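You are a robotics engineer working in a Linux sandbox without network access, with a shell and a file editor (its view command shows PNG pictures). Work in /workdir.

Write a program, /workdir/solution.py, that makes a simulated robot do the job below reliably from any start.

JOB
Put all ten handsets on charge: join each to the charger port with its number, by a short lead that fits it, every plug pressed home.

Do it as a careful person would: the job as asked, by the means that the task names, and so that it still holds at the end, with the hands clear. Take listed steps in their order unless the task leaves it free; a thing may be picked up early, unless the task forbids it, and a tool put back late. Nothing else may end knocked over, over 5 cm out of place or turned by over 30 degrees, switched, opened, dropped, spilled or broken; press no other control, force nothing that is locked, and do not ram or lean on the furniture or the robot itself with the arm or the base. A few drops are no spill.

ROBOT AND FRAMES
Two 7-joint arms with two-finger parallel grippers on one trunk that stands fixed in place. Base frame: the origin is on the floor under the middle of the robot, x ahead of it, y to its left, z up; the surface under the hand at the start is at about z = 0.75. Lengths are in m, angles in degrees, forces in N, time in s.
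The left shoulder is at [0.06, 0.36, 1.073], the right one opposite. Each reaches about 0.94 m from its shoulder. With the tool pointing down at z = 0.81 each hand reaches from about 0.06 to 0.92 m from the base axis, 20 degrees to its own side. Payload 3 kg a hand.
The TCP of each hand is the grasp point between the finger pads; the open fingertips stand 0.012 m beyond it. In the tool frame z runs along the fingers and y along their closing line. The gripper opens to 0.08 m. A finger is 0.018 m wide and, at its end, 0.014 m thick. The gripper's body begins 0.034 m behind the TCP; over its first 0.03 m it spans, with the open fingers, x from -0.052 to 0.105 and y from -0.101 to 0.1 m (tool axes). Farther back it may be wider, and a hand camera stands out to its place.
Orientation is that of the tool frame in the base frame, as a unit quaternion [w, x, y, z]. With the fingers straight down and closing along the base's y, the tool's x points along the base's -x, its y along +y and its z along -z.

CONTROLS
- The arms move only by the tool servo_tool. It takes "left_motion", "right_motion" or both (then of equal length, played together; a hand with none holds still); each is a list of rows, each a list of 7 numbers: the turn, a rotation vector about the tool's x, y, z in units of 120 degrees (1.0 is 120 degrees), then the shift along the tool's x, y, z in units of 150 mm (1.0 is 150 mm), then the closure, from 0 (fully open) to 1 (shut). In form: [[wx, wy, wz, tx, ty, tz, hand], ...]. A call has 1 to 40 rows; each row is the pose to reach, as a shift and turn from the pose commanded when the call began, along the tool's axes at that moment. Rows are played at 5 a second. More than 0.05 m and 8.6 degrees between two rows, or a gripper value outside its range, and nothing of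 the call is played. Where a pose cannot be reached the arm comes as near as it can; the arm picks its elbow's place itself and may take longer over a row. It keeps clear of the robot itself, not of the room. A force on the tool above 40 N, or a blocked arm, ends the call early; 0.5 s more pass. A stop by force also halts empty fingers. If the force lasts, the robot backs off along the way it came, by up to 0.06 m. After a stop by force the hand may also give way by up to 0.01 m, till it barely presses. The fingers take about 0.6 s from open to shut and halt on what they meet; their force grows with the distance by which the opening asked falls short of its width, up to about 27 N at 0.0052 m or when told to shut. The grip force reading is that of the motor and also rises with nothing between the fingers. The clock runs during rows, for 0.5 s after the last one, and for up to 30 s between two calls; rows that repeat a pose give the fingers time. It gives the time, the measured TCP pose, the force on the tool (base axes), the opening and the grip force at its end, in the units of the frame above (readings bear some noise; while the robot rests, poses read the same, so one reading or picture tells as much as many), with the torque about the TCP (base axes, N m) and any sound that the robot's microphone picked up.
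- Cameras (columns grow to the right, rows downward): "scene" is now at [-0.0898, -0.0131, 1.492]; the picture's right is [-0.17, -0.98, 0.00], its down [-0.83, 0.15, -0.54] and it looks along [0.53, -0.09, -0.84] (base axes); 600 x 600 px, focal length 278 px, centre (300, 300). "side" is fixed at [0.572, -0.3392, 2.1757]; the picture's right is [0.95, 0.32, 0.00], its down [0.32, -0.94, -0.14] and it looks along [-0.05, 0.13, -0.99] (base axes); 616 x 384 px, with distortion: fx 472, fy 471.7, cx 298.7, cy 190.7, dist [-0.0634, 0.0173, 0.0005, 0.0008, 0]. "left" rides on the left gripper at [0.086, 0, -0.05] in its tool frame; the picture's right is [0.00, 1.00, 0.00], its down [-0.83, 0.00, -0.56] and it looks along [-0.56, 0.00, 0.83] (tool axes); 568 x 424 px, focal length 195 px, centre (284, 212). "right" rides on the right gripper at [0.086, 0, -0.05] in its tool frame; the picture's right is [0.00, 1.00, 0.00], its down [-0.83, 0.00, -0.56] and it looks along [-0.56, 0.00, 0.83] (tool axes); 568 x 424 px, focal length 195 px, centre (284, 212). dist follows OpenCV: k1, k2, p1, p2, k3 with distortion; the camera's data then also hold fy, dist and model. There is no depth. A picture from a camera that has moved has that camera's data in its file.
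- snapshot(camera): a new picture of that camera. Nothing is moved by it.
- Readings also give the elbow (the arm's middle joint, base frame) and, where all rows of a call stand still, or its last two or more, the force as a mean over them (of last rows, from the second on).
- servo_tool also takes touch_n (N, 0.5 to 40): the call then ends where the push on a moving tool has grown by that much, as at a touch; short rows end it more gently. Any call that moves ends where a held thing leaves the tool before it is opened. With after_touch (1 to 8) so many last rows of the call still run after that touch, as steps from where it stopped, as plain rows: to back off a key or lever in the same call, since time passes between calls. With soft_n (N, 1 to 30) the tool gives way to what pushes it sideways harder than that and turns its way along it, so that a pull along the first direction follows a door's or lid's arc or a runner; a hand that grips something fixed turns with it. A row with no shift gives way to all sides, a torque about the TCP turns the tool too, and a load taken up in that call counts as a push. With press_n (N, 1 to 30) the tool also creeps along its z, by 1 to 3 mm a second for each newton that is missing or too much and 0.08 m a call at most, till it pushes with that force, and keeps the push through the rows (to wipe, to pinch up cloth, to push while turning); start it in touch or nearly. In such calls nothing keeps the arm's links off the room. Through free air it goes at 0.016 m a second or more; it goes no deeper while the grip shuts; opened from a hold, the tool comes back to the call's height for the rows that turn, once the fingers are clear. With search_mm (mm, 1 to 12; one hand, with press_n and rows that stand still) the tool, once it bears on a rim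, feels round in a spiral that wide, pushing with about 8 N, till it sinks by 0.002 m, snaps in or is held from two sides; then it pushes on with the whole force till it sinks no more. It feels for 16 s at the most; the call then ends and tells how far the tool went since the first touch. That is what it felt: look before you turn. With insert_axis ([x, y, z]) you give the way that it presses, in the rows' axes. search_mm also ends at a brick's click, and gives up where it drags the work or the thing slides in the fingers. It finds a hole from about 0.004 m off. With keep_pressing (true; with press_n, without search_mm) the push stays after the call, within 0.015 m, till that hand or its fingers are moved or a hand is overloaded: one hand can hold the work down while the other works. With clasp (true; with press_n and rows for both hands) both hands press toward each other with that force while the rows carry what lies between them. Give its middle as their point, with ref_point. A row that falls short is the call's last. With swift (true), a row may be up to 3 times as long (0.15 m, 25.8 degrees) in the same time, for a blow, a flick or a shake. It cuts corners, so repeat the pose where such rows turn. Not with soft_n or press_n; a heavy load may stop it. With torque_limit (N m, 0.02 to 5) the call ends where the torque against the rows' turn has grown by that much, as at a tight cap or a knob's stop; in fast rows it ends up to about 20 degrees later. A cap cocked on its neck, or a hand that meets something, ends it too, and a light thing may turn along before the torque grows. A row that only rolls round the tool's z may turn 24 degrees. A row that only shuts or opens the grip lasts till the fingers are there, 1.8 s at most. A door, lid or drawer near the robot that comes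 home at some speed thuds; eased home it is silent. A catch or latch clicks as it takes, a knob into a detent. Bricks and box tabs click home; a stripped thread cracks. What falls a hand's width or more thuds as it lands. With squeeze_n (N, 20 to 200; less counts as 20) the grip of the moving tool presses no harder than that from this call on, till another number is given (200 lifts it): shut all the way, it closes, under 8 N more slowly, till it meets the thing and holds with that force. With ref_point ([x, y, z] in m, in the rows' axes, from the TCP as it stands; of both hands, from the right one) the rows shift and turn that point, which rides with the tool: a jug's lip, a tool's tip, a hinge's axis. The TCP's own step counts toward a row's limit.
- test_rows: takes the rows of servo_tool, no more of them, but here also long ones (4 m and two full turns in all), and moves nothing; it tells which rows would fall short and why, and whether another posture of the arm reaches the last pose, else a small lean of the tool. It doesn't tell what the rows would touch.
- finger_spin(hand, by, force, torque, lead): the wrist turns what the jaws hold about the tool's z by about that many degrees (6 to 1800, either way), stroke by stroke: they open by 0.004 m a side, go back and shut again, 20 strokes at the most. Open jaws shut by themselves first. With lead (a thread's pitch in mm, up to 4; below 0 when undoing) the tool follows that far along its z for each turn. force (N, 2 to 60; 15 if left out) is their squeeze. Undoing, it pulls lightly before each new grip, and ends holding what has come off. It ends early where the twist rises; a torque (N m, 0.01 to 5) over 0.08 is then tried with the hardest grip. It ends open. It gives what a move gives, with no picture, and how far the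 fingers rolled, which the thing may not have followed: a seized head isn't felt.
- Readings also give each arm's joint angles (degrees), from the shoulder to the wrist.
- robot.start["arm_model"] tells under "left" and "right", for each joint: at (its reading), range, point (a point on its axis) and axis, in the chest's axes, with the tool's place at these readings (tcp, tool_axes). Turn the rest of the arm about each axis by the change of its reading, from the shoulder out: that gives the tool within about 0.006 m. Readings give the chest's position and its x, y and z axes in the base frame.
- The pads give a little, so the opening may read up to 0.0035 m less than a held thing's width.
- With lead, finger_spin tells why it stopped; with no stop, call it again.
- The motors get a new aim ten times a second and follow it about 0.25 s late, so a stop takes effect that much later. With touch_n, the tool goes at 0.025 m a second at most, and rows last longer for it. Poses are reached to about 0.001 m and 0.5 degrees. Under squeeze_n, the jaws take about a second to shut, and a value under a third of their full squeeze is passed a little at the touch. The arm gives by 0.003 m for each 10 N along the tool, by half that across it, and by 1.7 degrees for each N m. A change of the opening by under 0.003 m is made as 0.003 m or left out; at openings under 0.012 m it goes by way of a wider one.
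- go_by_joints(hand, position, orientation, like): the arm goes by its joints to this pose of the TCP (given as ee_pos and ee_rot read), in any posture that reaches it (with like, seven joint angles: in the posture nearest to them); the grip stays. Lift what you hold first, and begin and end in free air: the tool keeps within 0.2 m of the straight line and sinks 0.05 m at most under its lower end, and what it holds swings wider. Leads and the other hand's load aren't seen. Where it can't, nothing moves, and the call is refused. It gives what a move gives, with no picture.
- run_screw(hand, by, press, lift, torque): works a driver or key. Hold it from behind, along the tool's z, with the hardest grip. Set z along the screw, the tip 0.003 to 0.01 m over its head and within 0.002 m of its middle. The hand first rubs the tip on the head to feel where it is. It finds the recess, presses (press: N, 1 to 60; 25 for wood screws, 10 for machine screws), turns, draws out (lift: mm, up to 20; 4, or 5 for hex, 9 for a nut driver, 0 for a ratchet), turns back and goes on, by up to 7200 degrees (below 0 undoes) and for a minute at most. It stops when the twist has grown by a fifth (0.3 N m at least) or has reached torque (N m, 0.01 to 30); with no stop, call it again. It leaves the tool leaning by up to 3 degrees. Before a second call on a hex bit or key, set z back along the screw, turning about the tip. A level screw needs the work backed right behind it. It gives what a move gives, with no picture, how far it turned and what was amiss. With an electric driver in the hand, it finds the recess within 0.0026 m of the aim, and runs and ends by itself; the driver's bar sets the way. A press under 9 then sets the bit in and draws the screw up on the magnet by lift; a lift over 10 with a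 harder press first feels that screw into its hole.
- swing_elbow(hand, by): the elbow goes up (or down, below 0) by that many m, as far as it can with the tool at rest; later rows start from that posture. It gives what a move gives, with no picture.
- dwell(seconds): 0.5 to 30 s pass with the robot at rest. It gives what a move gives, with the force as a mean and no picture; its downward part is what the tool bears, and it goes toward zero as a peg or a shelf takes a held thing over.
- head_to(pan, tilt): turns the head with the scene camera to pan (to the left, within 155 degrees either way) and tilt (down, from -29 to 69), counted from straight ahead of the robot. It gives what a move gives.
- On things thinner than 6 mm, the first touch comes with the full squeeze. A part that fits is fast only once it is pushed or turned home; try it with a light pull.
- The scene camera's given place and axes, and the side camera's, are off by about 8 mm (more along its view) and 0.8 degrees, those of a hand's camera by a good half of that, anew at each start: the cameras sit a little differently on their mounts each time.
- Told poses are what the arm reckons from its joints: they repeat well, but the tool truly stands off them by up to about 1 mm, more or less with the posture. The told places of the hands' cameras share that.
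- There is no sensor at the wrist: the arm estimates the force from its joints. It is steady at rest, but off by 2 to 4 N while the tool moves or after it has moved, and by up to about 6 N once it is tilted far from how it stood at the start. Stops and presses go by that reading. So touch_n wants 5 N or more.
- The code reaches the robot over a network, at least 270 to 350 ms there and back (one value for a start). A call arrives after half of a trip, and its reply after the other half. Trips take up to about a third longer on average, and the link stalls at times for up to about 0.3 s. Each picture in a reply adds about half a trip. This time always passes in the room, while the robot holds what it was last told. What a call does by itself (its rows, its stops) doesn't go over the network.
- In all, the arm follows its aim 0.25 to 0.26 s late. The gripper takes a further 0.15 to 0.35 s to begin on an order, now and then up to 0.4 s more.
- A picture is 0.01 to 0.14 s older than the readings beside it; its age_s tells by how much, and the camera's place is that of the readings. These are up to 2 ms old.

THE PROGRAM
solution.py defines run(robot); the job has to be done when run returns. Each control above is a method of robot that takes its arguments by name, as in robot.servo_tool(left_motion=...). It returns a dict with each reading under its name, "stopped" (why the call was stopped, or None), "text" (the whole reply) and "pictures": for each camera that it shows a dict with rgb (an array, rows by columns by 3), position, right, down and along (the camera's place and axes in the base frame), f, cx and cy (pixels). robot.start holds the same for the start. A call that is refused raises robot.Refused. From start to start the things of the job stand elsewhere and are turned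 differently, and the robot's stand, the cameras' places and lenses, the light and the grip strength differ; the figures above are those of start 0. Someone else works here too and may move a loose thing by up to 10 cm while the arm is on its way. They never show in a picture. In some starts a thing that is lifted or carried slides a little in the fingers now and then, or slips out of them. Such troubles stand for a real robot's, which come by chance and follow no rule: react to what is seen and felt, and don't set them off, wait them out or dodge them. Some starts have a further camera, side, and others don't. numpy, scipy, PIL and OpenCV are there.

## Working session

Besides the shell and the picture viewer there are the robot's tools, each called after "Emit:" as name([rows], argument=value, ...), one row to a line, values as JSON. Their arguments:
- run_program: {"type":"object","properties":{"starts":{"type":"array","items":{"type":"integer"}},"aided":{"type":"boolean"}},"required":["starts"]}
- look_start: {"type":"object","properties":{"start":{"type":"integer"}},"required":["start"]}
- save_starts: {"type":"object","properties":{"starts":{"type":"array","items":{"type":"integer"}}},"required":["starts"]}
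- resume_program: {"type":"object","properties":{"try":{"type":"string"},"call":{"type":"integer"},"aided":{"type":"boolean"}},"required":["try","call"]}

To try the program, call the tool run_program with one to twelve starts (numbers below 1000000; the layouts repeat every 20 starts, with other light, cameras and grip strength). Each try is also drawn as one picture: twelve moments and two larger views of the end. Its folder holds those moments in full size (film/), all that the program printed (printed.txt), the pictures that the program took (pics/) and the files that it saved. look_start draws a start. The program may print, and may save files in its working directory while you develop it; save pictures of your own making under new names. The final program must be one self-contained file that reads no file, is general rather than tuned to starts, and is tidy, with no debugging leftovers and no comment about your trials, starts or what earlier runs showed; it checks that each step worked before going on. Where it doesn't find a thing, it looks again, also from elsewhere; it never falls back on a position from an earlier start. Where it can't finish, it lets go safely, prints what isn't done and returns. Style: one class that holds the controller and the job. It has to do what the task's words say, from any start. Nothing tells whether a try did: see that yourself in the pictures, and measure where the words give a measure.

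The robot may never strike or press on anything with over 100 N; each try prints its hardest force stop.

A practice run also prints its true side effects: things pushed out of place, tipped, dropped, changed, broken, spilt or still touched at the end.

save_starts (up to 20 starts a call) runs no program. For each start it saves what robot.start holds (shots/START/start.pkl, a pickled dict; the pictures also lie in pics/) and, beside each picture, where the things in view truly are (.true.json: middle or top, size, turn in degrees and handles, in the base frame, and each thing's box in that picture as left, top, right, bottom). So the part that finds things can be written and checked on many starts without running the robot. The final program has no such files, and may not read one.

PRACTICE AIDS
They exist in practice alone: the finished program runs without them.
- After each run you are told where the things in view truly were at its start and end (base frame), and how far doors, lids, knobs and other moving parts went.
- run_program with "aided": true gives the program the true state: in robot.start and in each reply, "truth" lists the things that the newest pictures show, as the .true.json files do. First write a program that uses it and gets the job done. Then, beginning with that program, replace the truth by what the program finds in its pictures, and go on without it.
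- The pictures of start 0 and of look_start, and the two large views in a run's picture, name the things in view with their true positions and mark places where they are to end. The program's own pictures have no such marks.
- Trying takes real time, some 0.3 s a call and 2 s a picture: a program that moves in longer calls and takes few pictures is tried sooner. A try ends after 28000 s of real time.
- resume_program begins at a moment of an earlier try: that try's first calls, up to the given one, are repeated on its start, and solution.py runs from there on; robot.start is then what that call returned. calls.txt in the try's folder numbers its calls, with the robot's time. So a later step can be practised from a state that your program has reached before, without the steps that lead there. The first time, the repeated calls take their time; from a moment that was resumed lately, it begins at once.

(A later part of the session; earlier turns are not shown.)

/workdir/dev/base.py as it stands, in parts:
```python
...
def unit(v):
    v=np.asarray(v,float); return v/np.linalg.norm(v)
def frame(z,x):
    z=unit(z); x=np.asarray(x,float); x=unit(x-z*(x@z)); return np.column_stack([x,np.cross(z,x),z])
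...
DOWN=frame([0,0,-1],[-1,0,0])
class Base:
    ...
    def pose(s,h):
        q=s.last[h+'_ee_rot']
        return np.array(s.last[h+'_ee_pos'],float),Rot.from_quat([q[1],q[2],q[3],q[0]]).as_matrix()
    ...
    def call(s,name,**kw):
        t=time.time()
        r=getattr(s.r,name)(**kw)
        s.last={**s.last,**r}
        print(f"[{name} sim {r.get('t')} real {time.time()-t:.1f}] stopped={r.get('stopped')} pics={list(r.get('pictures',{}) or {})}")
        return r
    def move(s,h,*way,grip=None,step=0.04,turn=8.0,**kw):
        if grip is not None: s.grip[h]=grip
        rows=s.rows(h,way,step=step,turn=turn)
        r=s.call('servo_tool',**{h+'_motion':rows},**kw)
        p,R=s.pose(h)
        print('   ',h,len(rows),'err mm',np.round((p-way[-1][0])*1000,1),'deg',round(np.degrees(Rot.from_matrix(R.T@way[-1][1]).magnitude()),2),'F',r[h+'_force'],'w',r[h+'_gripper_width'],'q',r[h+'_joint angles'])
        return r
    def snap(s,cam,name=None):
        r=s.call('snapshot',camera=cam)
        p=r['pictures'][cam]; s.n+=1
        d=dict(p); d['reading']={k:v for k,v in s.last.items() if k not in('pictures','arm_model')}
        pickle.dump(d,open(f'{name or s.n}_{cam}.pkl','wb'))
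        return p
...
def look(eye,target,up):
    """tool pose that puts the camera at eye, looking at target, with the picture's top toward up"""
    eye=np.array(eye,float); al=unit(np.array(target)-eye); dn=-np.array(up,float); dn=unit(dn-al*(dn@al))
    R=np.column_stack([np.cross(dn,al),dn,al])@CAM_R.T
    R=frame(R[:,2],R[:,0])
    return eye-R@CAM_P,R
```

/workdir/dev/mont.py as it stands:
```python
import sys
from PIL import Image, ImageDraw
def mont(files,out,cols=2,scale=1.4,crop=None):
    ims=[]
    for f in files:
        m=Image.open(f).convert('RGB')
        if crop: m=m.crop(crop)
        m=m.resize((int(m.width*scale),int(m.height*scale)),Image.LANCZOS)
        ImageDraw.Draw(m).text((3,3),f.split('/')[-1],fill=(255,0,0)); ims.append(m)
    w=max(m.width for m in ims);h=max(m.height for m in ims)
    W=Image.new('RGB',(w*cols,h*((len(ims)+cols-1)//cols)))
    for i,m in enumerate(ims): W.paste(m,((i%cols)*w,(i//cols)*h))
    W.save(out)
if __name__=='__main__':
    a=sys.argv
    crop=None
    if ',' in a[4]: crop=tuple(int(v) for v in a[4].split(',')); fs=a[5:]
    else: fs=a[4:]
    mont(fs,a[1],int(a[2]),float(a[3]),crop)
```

View /workdir/tmp/m.png

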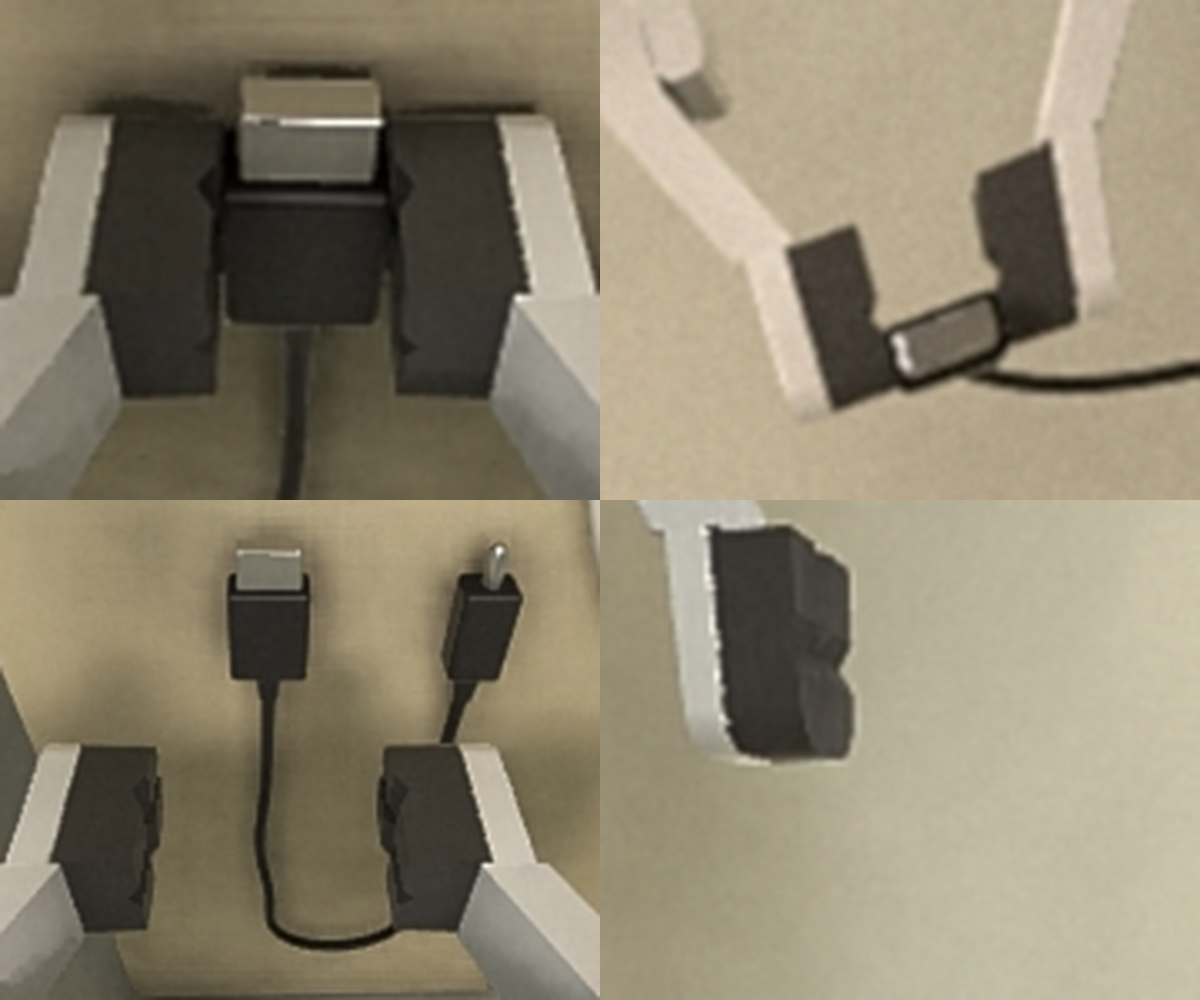

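```bash
cd /workdir; cat >> dev/base.py <<'EOF'
def plugframe(a,t):
    a=unit(a); t=np.asarray(t,float); t=unit(t-a*(t@a)); return np.column_stack([a,np.cross(t,a),t])
def both(b,ways,grips=None,step=0.04,turn=8.0,**kw):
    rows={}
    for h,w in ways.items():
        if grips and h in grips: b.grip[h]=grips[h]
        rows[h]=b.rows(h,w,step=step,turn=turn)
    n=max(len(r) for r in rows.values())
    r=b.call('servo_tool',**{h+'_motion':v+[v[-1]]*(n-len(v)) for h,v in rows.items()},**kw)
    for h,w in ways.items():
        p,R=b.pose(h)
        print('   ',h,n,'err mm',np.round((p-w[-1][0])*1000,1),'deg',round(np.degrees(Rot.from_matrix(R.T@w[-1][1]).magnitude()),2),'F',r[h+'_force'],'w',r[h+'_gripper_width'],'q',r[h+'_joint angles'])
    return r
def show(b,idx):
    t=b.last.get('truth') or []
    for i in idx:
        if i<len(t): print('   TRUTH',{k:t[i].get(k) for k in('name','centre','yaw','tilt')})
def handover(b,A,B,o,sA,sB,phi,hA=0.009):
    sg=1 if A=='left' else -1
    P=plugframe([0,sg,-1],[0,sg,1]); a,w,t=P.T; X=np.array([1.,0,0])
    RA=frame(-t,a); pA=o+a*sA+t*hA
    f=np.radians(phi); RB=frame(a*np.cos(f)+X*np.sin(f),-X); pB=o+a*sB-RB[:,2]*0.012
    both(b,{A:[(pA,RA)],B:[(pB-a*0.06+X*0.0+[0,0,0.02],RB)]},grips={B:0.5})
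    b.snap(B)
    b.move(B,(pB-a*0.03-X*0.04,RB),(pB-a*0.012-X*0.04,RB),(pB-a*0.012,RB),step=0.015)
    b.snap(B)
    b.move(B,(pB,RB),step=0.004)
    b.snap(B);b.snap(A)
    r=b.move(B,(pB,RB),grip=1);print(r['left_force'],r['right_force'])
    b.snap(B)
    r=b.move(A,(pA,RA),grip=0.55);print(r[B+'_gripper_width'])
    b.move(A,(pA+a*0.02,RA),(pA+a*0.02+t*0.04,RA),step=0.02)
    b.snap(B);b.snap(A)
    return RB.T@(o-pB),RB.T@P
EOF
cat > dev/e3.py <<'EOF'
def run(robot):
    b=Base(robot); A,B='left','right'
    c=np.array([0.338,0.153,0.754]); a=np.array([np.cos(np.radians(-105)),np.sin(np.radians(-105)),0])
    o=c+a*0.0115
    R=frame([0,0,-1],a); g=o+a*0.002+[0,0,0.009]
    b.move(A,(g+[0,0,0.15],R),(g+[0,0,0.02],R),grip=0.6)
    b.snap(A)
    b.move(A,(g,R),step=0.005)
    r=b.move(A,(g,R),grip=1)
    b.snap(A)
    b.move(A,(g+[0,0,0.03],R),([0.38,0.08,0.95],DOWN),([0.38,0.05,0.95],frame([0,0,-1],[0,1,0])),step=0.02)
    b.snap(A);b.snap('scene')
    oh,Ph=handover(b,A,B,np.array([0.40,-0.05,0.95]),0.002,-0.012,20)
    b.snap('scene');show(b,[9,10,11])
    pickle.dump((oh,Ph),open('hold.pkl','wb'));print(oh.tolist(),Ph.tolist())
EOF
cat dev/base.py dev/e3.py > solution.py
```

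```text
(no output)
```

Emit:
run_program(starts=[0], aided=true)

```text
start 0: the program ran to its end; ended at 32 s after 22 calls; force stops 0; side effects: cs lead3 a is still touched; picture: runs/005_start0/film.png
truly, at the start (base frame, m): short white lead middle [0.637, 0.218, 0.752]; wide white plug middle [0.585, 0.145, 0.754], turned -2.0 degrees; narrow white plug middle [0.627, 0.15, 0.753], turned 107.0 degrees; short black lead middle [0.364, -0.5, 0.752]; wide black plug middle [0.348, -0.411, 0.754], turned 87.0 degrees; round-pin black plug middle [0.39, -0.414, 0.754], turned -109.0 degrees; short white lead middle [0.52, 0.238, 0.752]; wide white plug middle [0.5, 0.15, 0.754], turned -89.0 degrees; narrow white plug middle [0.542, 0.151, 0.753], turned 93.0 degrees; short white lead middle [0.38, 0.23, 0.756]; wide white plug middle [0.338, 0.153, 0.754], turned -105.0 degrees; narrow white plug middle [0.378, 0.142, 0.753], turned -79.0 degrees; short black lead middle [0.67, -0.495, 0.752]; wide black plug middle [0.67, -0.404, 0.754], turned 77.0 degrees; round-pin black plug middle [0.711, -0.414, 0.754], turned -118.0 degrees; short white lead middle [0.57, -0.426, 0.752]
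truly, at the end (base frame, m): short white lead middle [0.637, 0.218, 0.752]; wide white plug middle [0.585, 0.145, 0.754], turned -2.0 degrees; narrow white plug middle [0.627, 0.15, 0.753], turned 107.0 degrees; short black lead middle [0.364, -0.5, 0.752]; wide black plug middle [0.348, -0.411, 0.754], turned 87.0 degrees; round-pin black plug middle [0.39, -0.414, 0.754], turned -109.0 degrees; short white lead middle [0.52, 0.238, 0.752]; wide white plug middle [0.5, 0.15, 0.754], turned -89.0 degrees; narrow white plug middle [0.542, 0.151, 0.753], turned 93.0 degrees; short white lead middle [0.402, -0.129, 0.891]; wide white plug middle [0.399, -0.058, 0.957], turned 90.0 degrees; narrow white plug middle [0.373, -0.088, 0.767], turned -148.0 degrees; short black lead middle [0.67, -0.495, 0.752]; wide black plug middle [0.67, -0.404, 0.754], turned 77.0 degrees; round-pin black plug middle [0.711, -0.414, 0.754], turned -118.0 degrees; short white lead middle [0.57, -0.426, 0.752]
one pics=['left']
[servo_tool sim 13.9 real 10.1] stopped=None pics=[]
    left 24 err mm [0.7 0.5 1. ] deg 0.26 F [1.0, -1.9, 0.4] w 0.0152 q [55.0, -6.8, -11.2, 146.2, -1.5, 40.3, -45.0]
[snapshot sim None real 1.2] stopped=None pics=['left']
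[snapshot sim None real 1.4] stopped=None pics=['scene']
[servo_tool sim 17.3 real 3.6] stopped=None pics=[]
    left 7 err mm [-0.7  0.5 -0.9] deg 0.28 F [-0.6, -0.2, 2.4] w 0.0152 q [63.8, 1.6, -16.4, 141.0, 87.7, 29.0, -120.4]
    right 7 err mm [-0.3 -0.8  0.5] deg 0.44 F [2.0, -0.5, 0.3] w 0.04 q [56.9, -29.5, -15.3, 162.2, 87.4, 9.0, -34.8]
[snapshot sim None real 1.0] stopped=None pics=['right']
[servo_tool sim 20.8 real 3.3] stopped=None pics=[]
    right 10 err mm [ 0.  -0.2 -0.8] deg 0.48 F [1.9, 1.5, 1.2] w 0.04 q [52.2, -14.5, -8.5, 154.7, 116.6, 14.0, -60.4]
[snapshot sim None real 1.0] stopped=None pics=['right']
[servo_tool sim 22.8 real 2.0] stopped=None pics=[]
    right 3 err mm [-0.2  1.2  0.5] deg 0.47 F [2.1, 1.2, 1.9] w 0.04 q [51.6, -12.2, -7.6, 153.4, 120.5, 15.3, -64.1]
[snapshot sim None real 0.9] stopped=None pics=['right']
[snapshot sim None real 1.0] stopped=None pics=['left']
[servo_tool sim 25.5 real 1.9] stopped=None pics=[]
    right 1 err mm [-0.6 -0.1  0. ] deg 0.36 F [2.5, 1.9, 1.8] w 0.0074 q [51.5, -12.3, -7.5, 153.5, 121.4, 15.0, -64.6]
[-0.6, -1.8, 0.6] [2.5, 1.9, 1.8]
[snapshot sim None real 0.9] stopped=None pics=['right']
[servo_tool sim 27.7 real 1.9] stopped=None pics=[]
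    left 1 err mm [ 0.  -0.1  0.1] deg 0.32 F [-1.0, -1.1, 0.5] w 0.0363 q [63.7, 1.6, -16.5, 140.9, 88.1, 29.4, -120.8]
0.0074
[servo_tool sim 29.6 real 2.1] stopped=None pics=[]
    left 5 err mm [-0.4  0.5  0.2] deg 0.37 F [0.1, -0.8, -0.9] w 0.0363 q [60.9, -5.3, -17.9, 146.7, 82.6, 30.0, -119.2]
[snapshot sim None real 0.8] stopped=None pics=['right']
[snapshot sim None real 0.8] stopped=None pics=['left']
[snapshot sim None real 1.0] stopped=None pics=['scene']
   TRUTH {'name': 'short white lead', 'centre': [0.402, -0.129, 0.891], 'yaw': None, 'tilt': None}
   TRUTH {'name': 'wide white plug', 'centre': [0.399, -0.058, 0.957], 'yaw': 90.0, 'tilt': 45}
   TRUTH {'name': 'narrow white plug', 'centre': [0.373, -0.088, 0.767], 'yaw': -148.0, 'tilt': 32}
[0.004104241719908003, 4.9262261024671766e-17, 0.02327631144943085] [[0.3420201433256688, 0.9396926207859082, 1.2921402077352032e-17], [4.2664215885896434e-17, 0.0, 1.0000000000000002], [0.9396926207859084, -0.3420201433256687, 1.2289821184946715e-17]]
```

```bash
cd /workdir; P=runs/005_start0/pics; python3 dev/mont.py tmp/m.png 4 1.7 144,160,424,400 $(ls $P/0*_right.png $P/0*_left.png | grep -v 000_ | sort -t/ -k4); python3 dev/mont.py tmp/m2.png 2 2 120,130,500,400 $(ls $P/0*_scene.png | grep -v 000_)
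```

```text
(no output)
```

View /workdir/tmp/m.png

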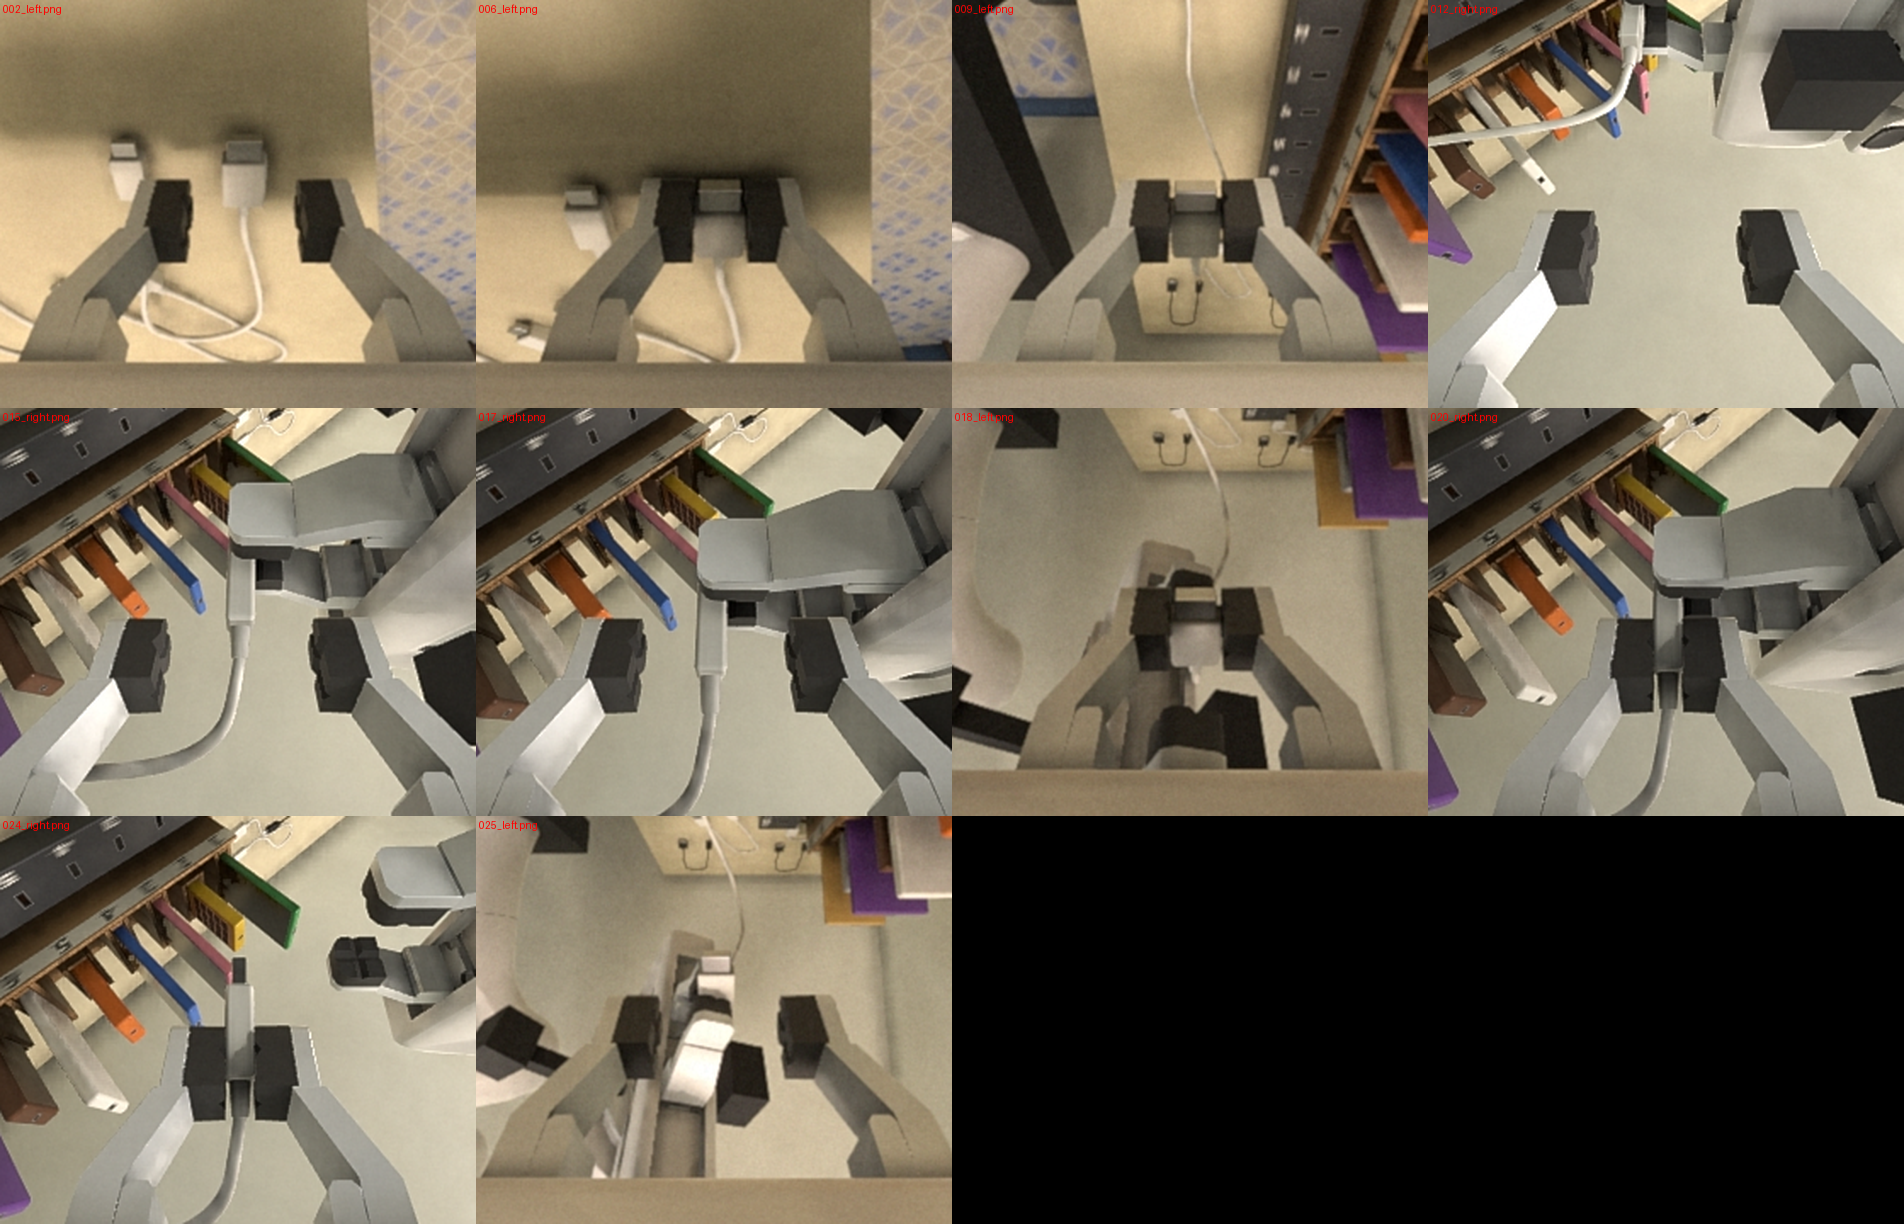

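View /workdir/tmp/m2.png

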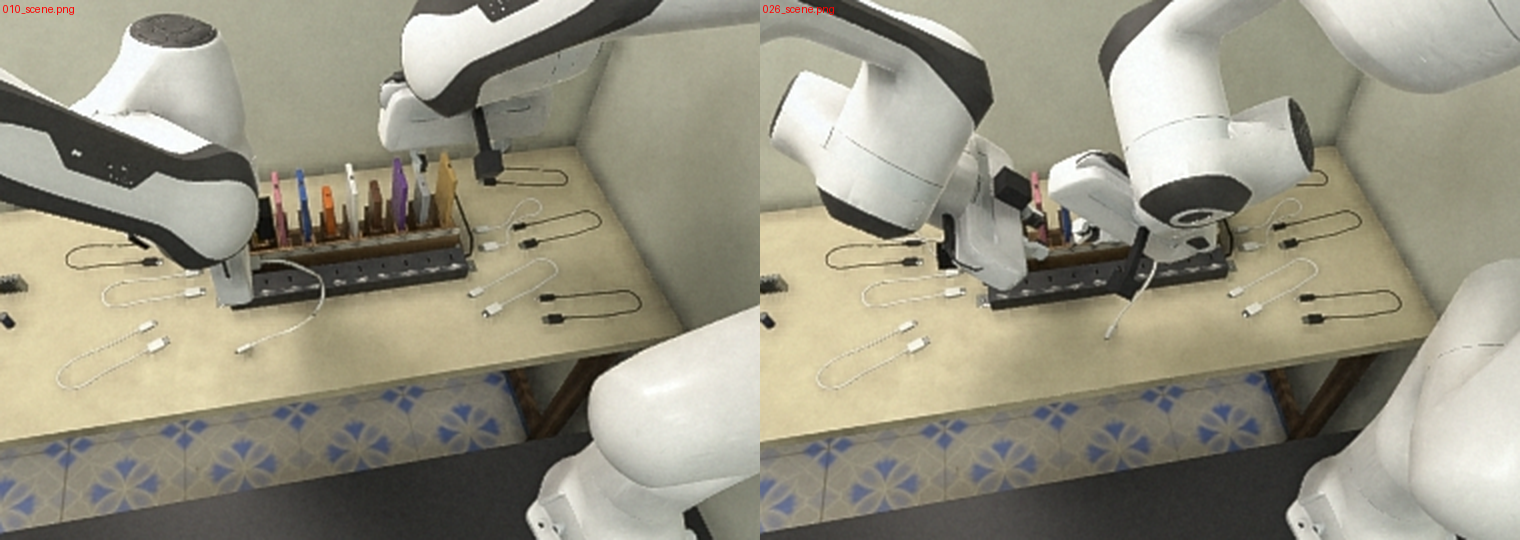

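```bash
cd /workdir; cat > dev/e4.py <<'EOF'
def run(robot):
    b=Base(robot); A,B='left','right'; b.grip[B]=1
    oh=np.array([0.004104, 0, 0.023276]); f=np.radians(20)
    R=frame([np.sin(f),0,-np.cos(f)],[-1,0,0]); ax=R.T@[0,0,-1]
    port=np.array([0.4805,-0.123,0.784])
    at=lambda dz,d=(0,0): (port+[d[0],d[1],0.009+dz]-R@oh,R)
    b.move(A,([0.40,0.15,1.02],frame([0,-1,-1],[0,1,-1])))
    b.move(B,([0.42,-0.1,0.93],R),at(0.04),step=0.025)
    b.snap(B);b.snap('scene')
    b.move(B,at(0.004),step=0.01)
    b.snap(B);show(b,[10])
    row=[0,0,0,0,0,0,1]
    r=b.call('servo_tool',right_motion=[row]*10,press_n=15,search_mm=5,insert_axis=[float(v) for v in ax])
    print(r['text'])
    b.snap(B);show(b,[10])
    p,Rn=b.pose(B);print('tip',p+Rn@oh-[0,0,0.009])
    r=b.move(B,(p,Rn),grip=0.75)
    b.snap(B);show(b,[10,11])
    b.move(B,(p-Rn[:,2]*0.05,Rn),(p-Rn[:,2]*0.15,Rn),step=0.02)
    b.snap(B);b.snap('scene');show(b,[10,11])
EOF
cat dev/base.py dev/e4.py > solution.py
```

```text
(no output)
```

Emit:
resume_program(try="005_start0", call=22, aided=true)

```text
start 0: the program ran to its end; ended at 50 s after 13 calls; force stops 0; side effects: none; picture: runs/006_start0/film.png
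truly, at the start (base frame, m): short white lead middle [0.637, 0.218, 0.752]; wide white plug middle [0.585, 0.145, 0.754], turned -2.0 degrees; narrow white plug middle [0.627, 0.15, 0.753], turned 107.0 degrees; short black lead middle [0.364, -0.5, 0.752]; wide black plug middle [0.348, -0.411, 0.754], turned 87.0 degrees; round-pin black plug middle [0.39, -0.414, 0.754], turned -109.0 degrees; short white lead middle [0.52, 0.238, 0.752]; wide white plug middle [0.5, 0.15, 0.754], turned -89.0 degrees; narrow white plug middle [0.542, 0.151, 0.753], turned 93.0 degrees; short white lead middle [0.38, 0.23, 0.756]; wide white plug middle [0.338, 0.153, 0.754], turned -105.0 degrees; narrow white plug middle [0.378, 0.142, 0.753], turned -79.0 degrees; short black lead middle [0.67, -0.495, 0.752]; wide black plug middle [0.67, -0.404, 0.754], turned 77.0 degrees; round-pin black plug middle [0.711, -0.414, 0.754], turned -118.0 degrees; short white lead middle [0.57, -0.426, 0.752]
truly, at the end (base frame, m): short white lead middle [0.637, 0.218, 0.752]; wide white plug middle [0.585, 0.145, 0.754], turned -2.0 degrees; narrow white plug middle [0.627, 0.15, 0.753], turned 107.0 degrees; short black lead middle [0.364, -0.5, 0.752]; wide black plug middle [0.348, -0.411, 0.754], turned 87.0 degrees; round-pin black plug middle [0.39, -0.414, 0.754], turned -109.0 degrees; short white lead middle [0.52, 0.238, 0.752]; wide white plug middle [0.5, 0.15, 0.754], turned -89.0 degrees; narrow white plug middle [0.542, 0.151, 0.753], turned 93.0 degrees; short white lead middle [0.45, -0.173, 0.789]; wide white plug middle [0.482, -0.122, 0.79], turned 90.0 degrees; narrow white plug middle [0.385, -0.096, 0.757], turned -146.0 degrees; short black lead middle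 [0.67, -0.495, 0.752]; wide black plug middle [0.67, -0.404, 0.754], turned 77.0 degrees; round-pin black plug middle [0.711, -0.414, 0.754], turned -118.0 degrees; short white lead middle [0.57, -0.426, 0.752]
im None real 1.1] stopped=None pics=['right']
   TRUTH {'name': 'wide white plug', 'centre': [0.481, -0.122, 0.806], 'yaw': 90.0, 'tilt': 0}
[servo_tool sim 44.1 real 8.5] stopped=stopped in row 10 (right hand): it sank and bears again, or is held from two sides; the commanded pose is now the measured one pics=[]
t: 44.1
left_ee_pos: [0.4, 0.1496, 1.0199]
left_ee_rot: [0.27, 0.654, 0.653, -0.27]
left_force: [-1.7, -1.5, -0.2]
left_mean force: [-1.56, -1.12, -0.25]
left_wrist_torque: [-0.12, -0.05, 0.39]
left_gripper_width: 0.0363
left_finger_force: 0.0
left_joint angles: [47.1, -29.3, -26.9, 160.3, 49.3, 38.9, -106.3]
left_elbow: [0.026, 0.4519, 1.385]
right_ee_pos: [0.4781, -0.1224, 0.8027]
right_ee_rot: [0.18, 0.003, 0.984, -0.001]
right_force: [0.3, 1.2, 2.0]
right_mean force: [0.62, 1.08, 7.68]
right_wrist_torque: [-0.24, 0.22, -0.09]
right_gripper_width: 0.0074
right_finger_force: 26.7
right_joint angles: [-19.4, 28.2, 42.3, 139.0, -94.6, 24.3, 106.9]
right_elbow: [0.27, -0.3749, 1.323]
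right joints allow a turn about the tool's z of: [10.0, -310.0]
the right tool went since the first touch: [0.0003, 0.0001, -0.0079]
chest position: [0.0, -0.0002, 1.073]
chest axes: [[1.0, 0.0, 0.0], [0.0, 1.0, 0.0], [0.0, 0.0, 1.0]]
head pan, tilt: [-10.0, 57.2]
heard: snap
stopped in row 10 (right hand): it sank and bears again, or is held from two sides; the commanded pose is now the measured one
[snapshot sim None real 1.7] stopped=None pics=['right']
   TRUTH {'name': 'wide white plug', 'centre': [0.482, -0.122, 0.79], 'yaw': 90.0, 'tilt': 1}
tip [ 0.4825015  -0.12244816  0.77047847]
[servo_tool sim 46.1 real 3.0] stopped=None pics=[]
    right 1 err mm [0. 0. 0.] deg 0.11 F [0.6, 1.2, 0.8] w 0.0205 q [-19.4, 28.2, 42.3, 139.0, -94.7, 24.3, 107.0]
[snapshot sim None real 1.2] stopped=None pics=['right']
   TRUTH {'name': 'wide white plug', 'centre': [0.482, -0.122, 0.79], 'yaw': 90.0, 'tilt': 0}
   TRUTH {'name': 'narrow white plug', 'centre': [0.385, -0.096, 0.757], 'yaw': -146.0, 'tilt': 90}
[servo_tool sim 49.2 real 3.5] stopped=None pics=[]
    right 8 err mm [-0.  -0.6 -0.5] deg 0.2 F [2.0, 1.7, 0.3] w 0.0205 q [-6.7, -14.9, 43.2, 159.3, -8.9, 15.4, 45.5]
[snapshot sim None real 0.9] stopped=None pics=['right']
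[snapshot sim None real 1.2] stopped=None pics=['scene']
   TRUTH {'name': 'wide white plug', 'centre': [0.482, -0.122, 0.79], 'yaw': 90.0, 'tilt': 0}
   TRUTH {'name': 'narrow white plug', 'centre': [0.385, -0.096, 0.757], 'yaw': -146.0, 'tilt': 90}
```

```bash
cd /workdir; P=runs/006_start0/pics; head -12 runs/006_start0/printed.txt | cut -c1-200;  python3 dev/mont.py tmp/m.png 3 2 124,100,444,400 $(ls $P/0*_right.png $P/0*_scene.png | sort -t/ -k4 | tail -7 | grep -v -e xx | sed -n '1p;3,7p')
```

```text
[servo_tool sim 33.0 real 2.4] stopped=None pics=[]
    left 4 err mm [-0.3 -0.4  0. ] deg 0.24 F [-0.9, -2.7, 1.9] w 0.0363 q [47.2, -29.4, -27.1, 160.4, 49.3, 38.9, -106.4]
[servo_tool sim 36.3 real 5.6] stopped=None pics=[]
    right 10 err mm [ 0.2 -0.3  1.4] deg 0.51 F [0.6, 1.3, 0.6] w 0.0074 q [-26.3, 17.4, 50.2, 143.7, -76.3, 21.2, 92.0]
[snapshot sim None real 1.4] stopped=None pics=['right']
[snapshot sim None real 1.9] stopped=None pics=['scene']
[servo_tool sim 39.1 real 3.1] stopped=None pics=[]
    right 4 err mm [ 0.9  0.7 -1.4] deg 0.12 F [0.7, 0.5, 1.4] w 0.0074 q [-21.3, 25.2, 44.3, 140.5, -89.1, 23.1, 101.9]
[snapshot sim None real 1.1] stopped=None pics=['right']
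   TRUTH {'name': 'wide white plug', 'centre': [0.481, -0.122, 0.806], 'yaw': 90.0, 'tilt': 0}
[servo_tool sim 44.1 real 8.5] stopped=stopped in row 10 (right hand): it sank and bears again, or is held from two sides; the commanded pose is now the measured one pics=[]
t: 44.1
```

View /workdir/tmp/m.png

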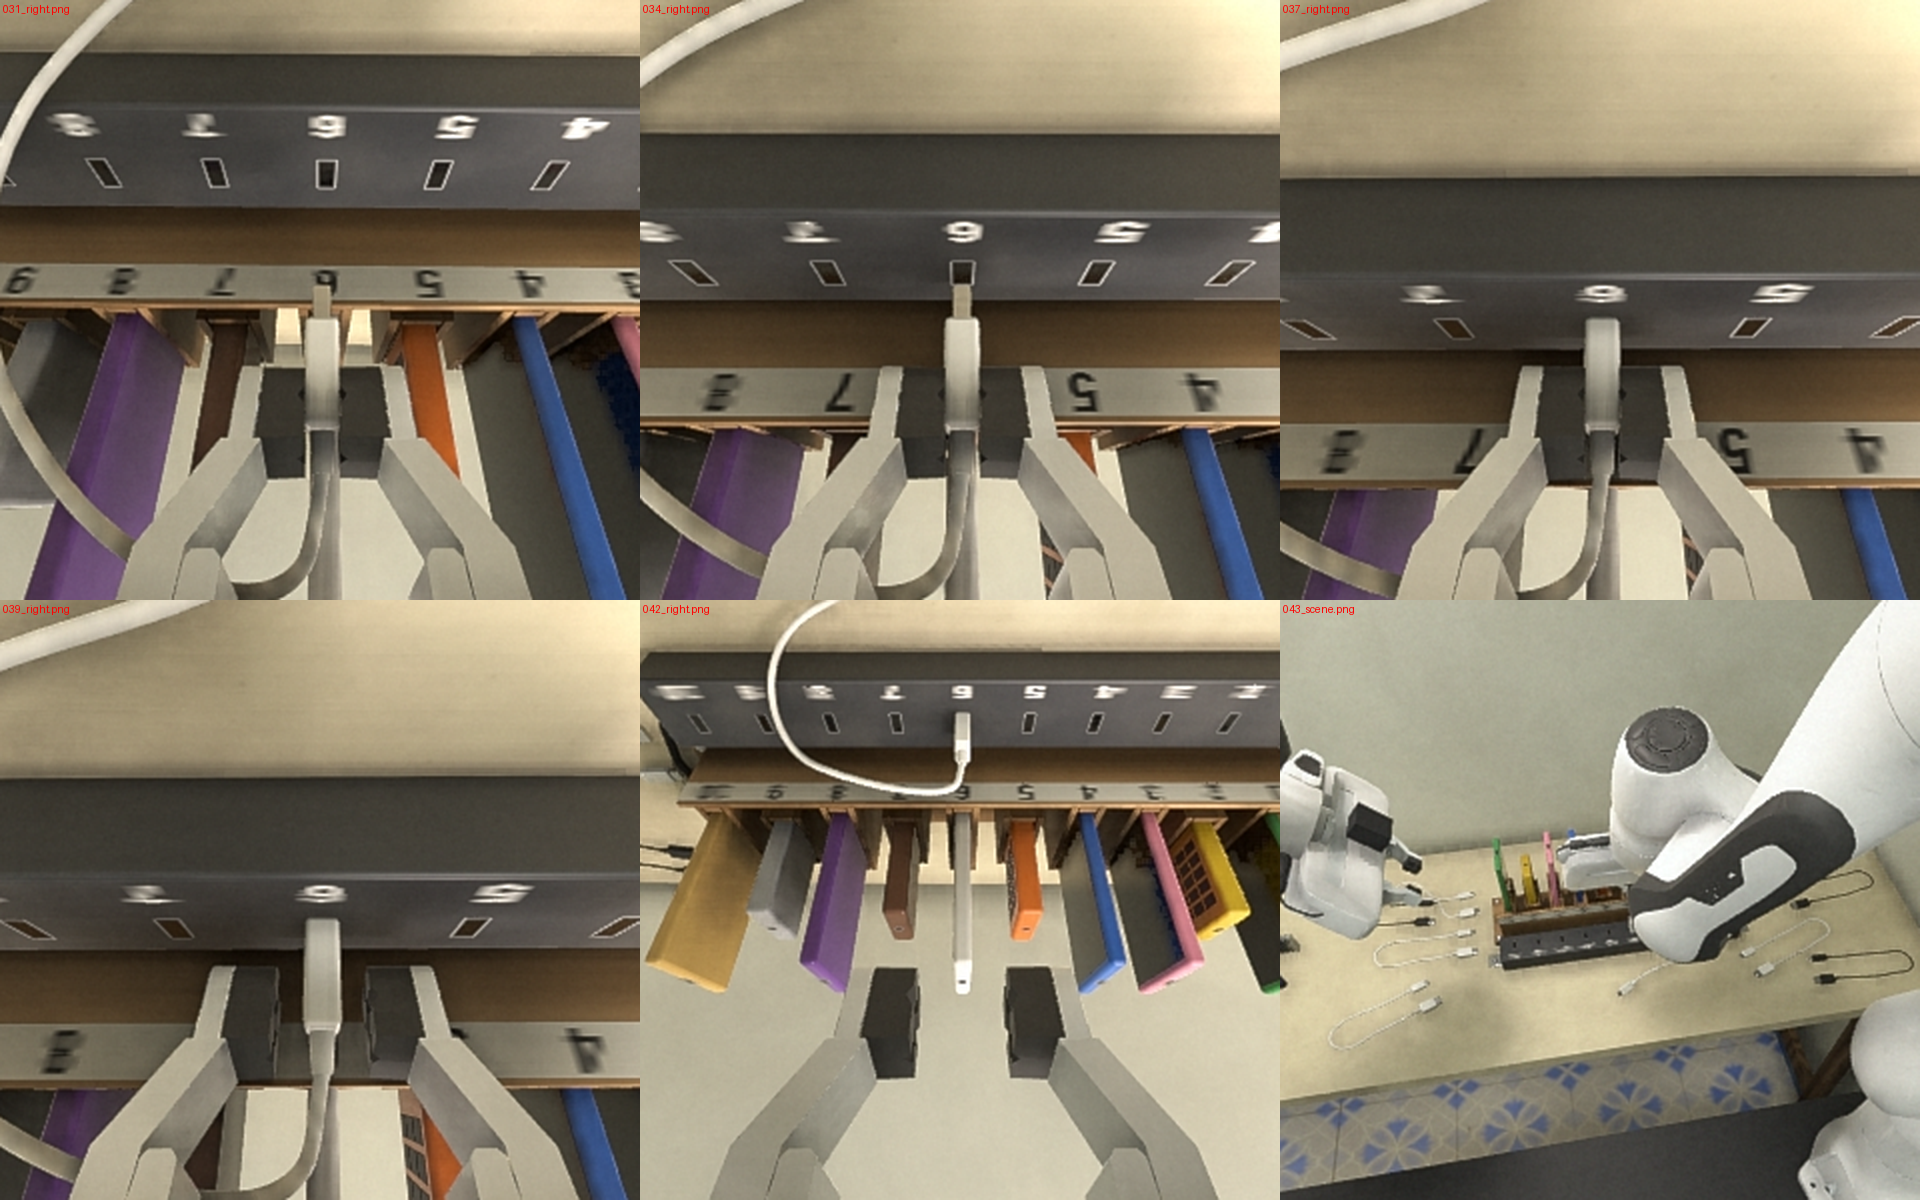

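```bash
cd /workdir; cat > dev/e5.py <<'EOF'
def run(robot):
    b=Base(robot); A,B='left','right'
    b.move(B,([0.42,-0.35,1.05],DOWN))
    b.move(A,look([0.38,-0.09,0.93],[0.38,-0.09,0.75],[-1,0,0]),grip=0)
    b.snap(A)
    b.move(A,look([0.30,-0.0,0.86],[0.385,-0.096,0.75],[-1,1,-1]),grip=0)
    b.snap(A);show(b,[10,11])
EOF
cat dev/base.py dev/e5.py > solution.py; tail -2 runs/006_start0/calls.txt
```

```text
34 49.5 s snapshot
35 50.1 s snapshot
```

Emit:
resume_program(try="006_start0", call=35, aided=true)

```text
start 0: the program ran to its end; ended at 60 s after 5 calls; force stops 0; side effects: none; picture: runs/007_start0/film.png
truly, at the start (base frame, m): short white lead middle [0.637, 0.218, 0.752]; wide white plug middle [0.585, 0.145, 0.754], turned -2.0 degrees; narrow white plug middle [0.627, 0.15, 0.753], turned 107.0 degrees; short black lead middle [0.364, -0.5, 0.752]; wide black plug middle [0.348, -0.411, 0.754], turned 87.0 degrees; round-pin black plug middle [0.39, -0.414, 0.754], turned -109.0 degrees; short white lead middle [0.52, 0.238, 0.752]; wide white plug middle [0.5, 0.15, 0.754], turned -89.0 degrees; narrow white plug middle [0.542, 0.151, 0.753], turned 93.0 degrees; short white lead middle [0.38, 0.23, 0.756]; wide white plug middle [0.338, 0.153, 0.754], turned -105.0 degrees; narrow white plug middle [0.378, 0.142, 0.753], turned -79.0 degrees; short black lead middle [0.67, -0.495, 0.752]; wide black plug middle [0.67, -0.404, 0.754], turned 77.0 degrees; round-pin black plug middle [0.711, -0.414, 0.754], turned -118.0 degrees; short white lead middle [0.57, -0.426, 0.752]
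truly, at the end (base frame, m): short white lead middle [0.637, 0.218, 0.752]; wide white plug middle [0.585, 0.145, 0.754], turned -2.0 degrees; narrow white plug middle [0.627, 0.15, 0.753], turned 107.0 degrees; short black lead middle [0.364, -0.5, 0.752]; wide black plug middle [0.348, -0.411, 0.754], turned 87.0 degrees; round-pin black plug middle [0.39, -0.414, 0.754], turned -109.0 degrees; short white lead middle [0.52, 0.238, 0.752]; wide white plug middle [0.5, 0.15, 0.754], turned -89.0 degrees; narrow white plug middle [0.542, 0.151, 0.753], turned 93.0 degrees; short white lead middle [0.45, -0.173, 0.789]; wide white plug middle [0.482, -0.122, 0.79], turned 90.0 degrees; narrow white plug middle [0.385, -0.096, 0.757], turned -146.0 degrees; short black lead middle [0.67, -0.495, 0.752]; wide black plug middle [0.67, -0.404, 0.754], turned 77.0 degrees; round-pin black plug middle [0.711, -0.414, 0.754], turned -118.0 degrees; short white lead middle [0.57, -0.426, 0.752]
[servo_tool sim 52.6 real 1.7] stopped=None pics=[]
    right 7 err mm [-0.1  0.2 -0.7] deg 0.62 F [1.1, 1.4, 0.4] w 0.0205 q [-1.1, -32.5, 2.3, 153.6, 2.1, 58.9, 0.0]
[servo_tool sim 56.5 real 2.4] stopped=None pics=[]
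    left 15 err mm [-0.3 -0.1 -0.1] deg 0.33 F [1.7, -1.5, 1.3] w 0.0797 q [48.3, 37.3, -4.7, 99.0, 27.0, 72.3, 29.3]
[snapshot sim None real 1.0] stopped=None pics=['left']
[servo_tool sim 59.8 real 1.6] stopped=None pics=[]
    left 9 err mm [ 0.5 -0.1  0.4] deg 0.66 F [2.7, -3.6, -1.0] w 0.0797 q [59.6, 19.3, -3.2, 141.1, 11.4, 4.0, -1.1]
[snapshot sim None real 0.7] stopped=None pics=['left']
   TRUTH {'name': 'wide white plug', 'centre': [0.482, -0.122, 0.79], 'yaw': 90.0, 'tilt': 0}
   TRUTH {'name': 'narrow white plug', 'centre': [0.385, -0.096, 0.757], 'yaw': -146.0, 'tilt': 90}
```

```bash
cd /workdir; P=runs/007_start0/pics; ls $P/*left.png; python3 dev/mont.py tmp/m.png 2 1.6 $(ls $P/0*_left.png | tail -2)
```

```text
runs/007_start0/pics/049_left.png
runs/007_start0/pics/051_left.png
```

View /workdir/tmp/m.png

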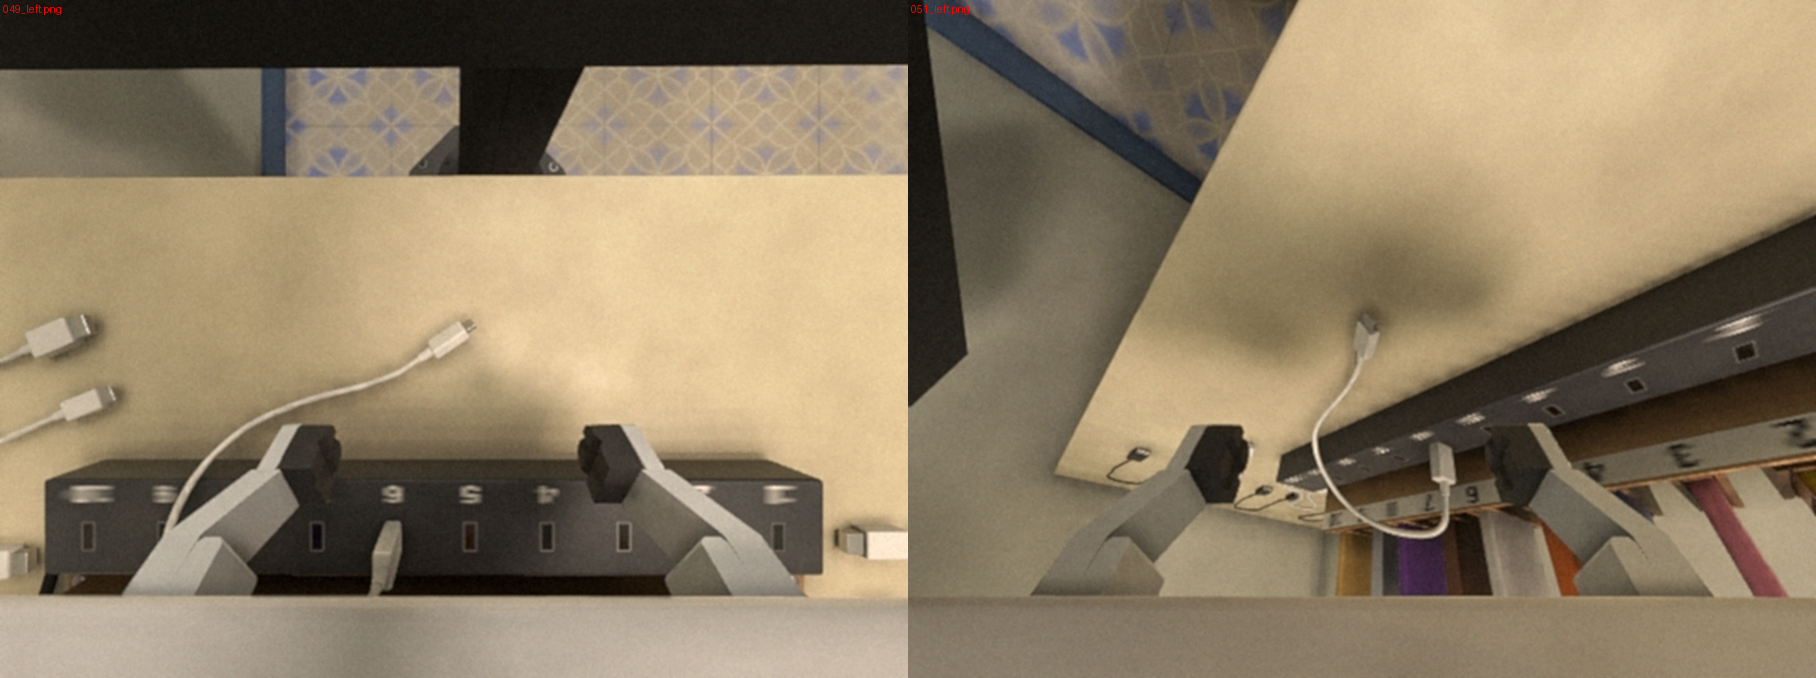

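```bash
cd /workdir; cat > dev/e6.py <<'EOF'
def run(robot):
    b=Base(robot); A,B='left','right'
    c=np.array([0.385,-0.096,0.754]); a=np.array([np.cos(np.radians(124)),np.sin(np.radians(124)),0])
    o=c+a*0.011
    R=frame([0,0,-1],a); g=o+a*0.002+[0,0,0.009]
    b.move(A,(g+[-0.02,0.02,0.1],R),(g+[0,0,0.02],R),grip=0.6)
    b.snap(A)
    b.move(A,(g,R),step=0.005)
    r=b.move(A,(g,R),grip=1); w=r[A+'_gripper_width']
    b.snap(A);show(b,[10,11])
    b.move(A,(g+[0,0,0.03],R),([0.38,-0.05,0.90],frame([0,0,-1],[0,1,0])),step=0.02)
    b.snap(A);b.snap('scene');show(b,[10,11])
    oh,Ph=handover(b,A,B,np.array([0.42,-0.08,0.96]),0.002,-0.010,0)
    b.snap('scene');show(b,[10,11])
    R=DOWN if w>0.009 else frame([0,0,-1],[0,-1,0])
    port=np.array([0.5585,-0.1215,0.903])
    at=lambda dz,d=(0,0): (port+[d[0],d[1],0.007+dz]-R@oh,R)
    b.move(A,([0.40,0.15,1.02],frame([0,-1,-1],[0,1,-1])))
    b.move(B,([0.48,-0.1,1.0],R),at(0.04),step=0.025)
    b.snap(B);b.snap('scene')
    b.move(B,at(0.004),step=0.01)
    b.snap(B);show(b,[10,11])
    row=[0,0,0,0,0,0,1]
    r=b.call('servo_tool',right_motion=[row]*10,press_n=15,search_mm=5)
    print(r['text'][-500:])
    b.snap(B);show(b,[10,11])
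    p,Rn=b.pose(B);print('face',p+Rn@oh)
    r=b.move(B,(p,Rn),grip=0.7)
    b.move(B,(p-Rn[:,2]*0.05,Rn),(p-Rn[:,2]*0.12,Rn),step=0.02)
    b.snap(B);b.snap('scene');show(b,[10,11])
EOF
cat dev/base.py dev/e6.py > solution.py
```

```text
(no output)
```

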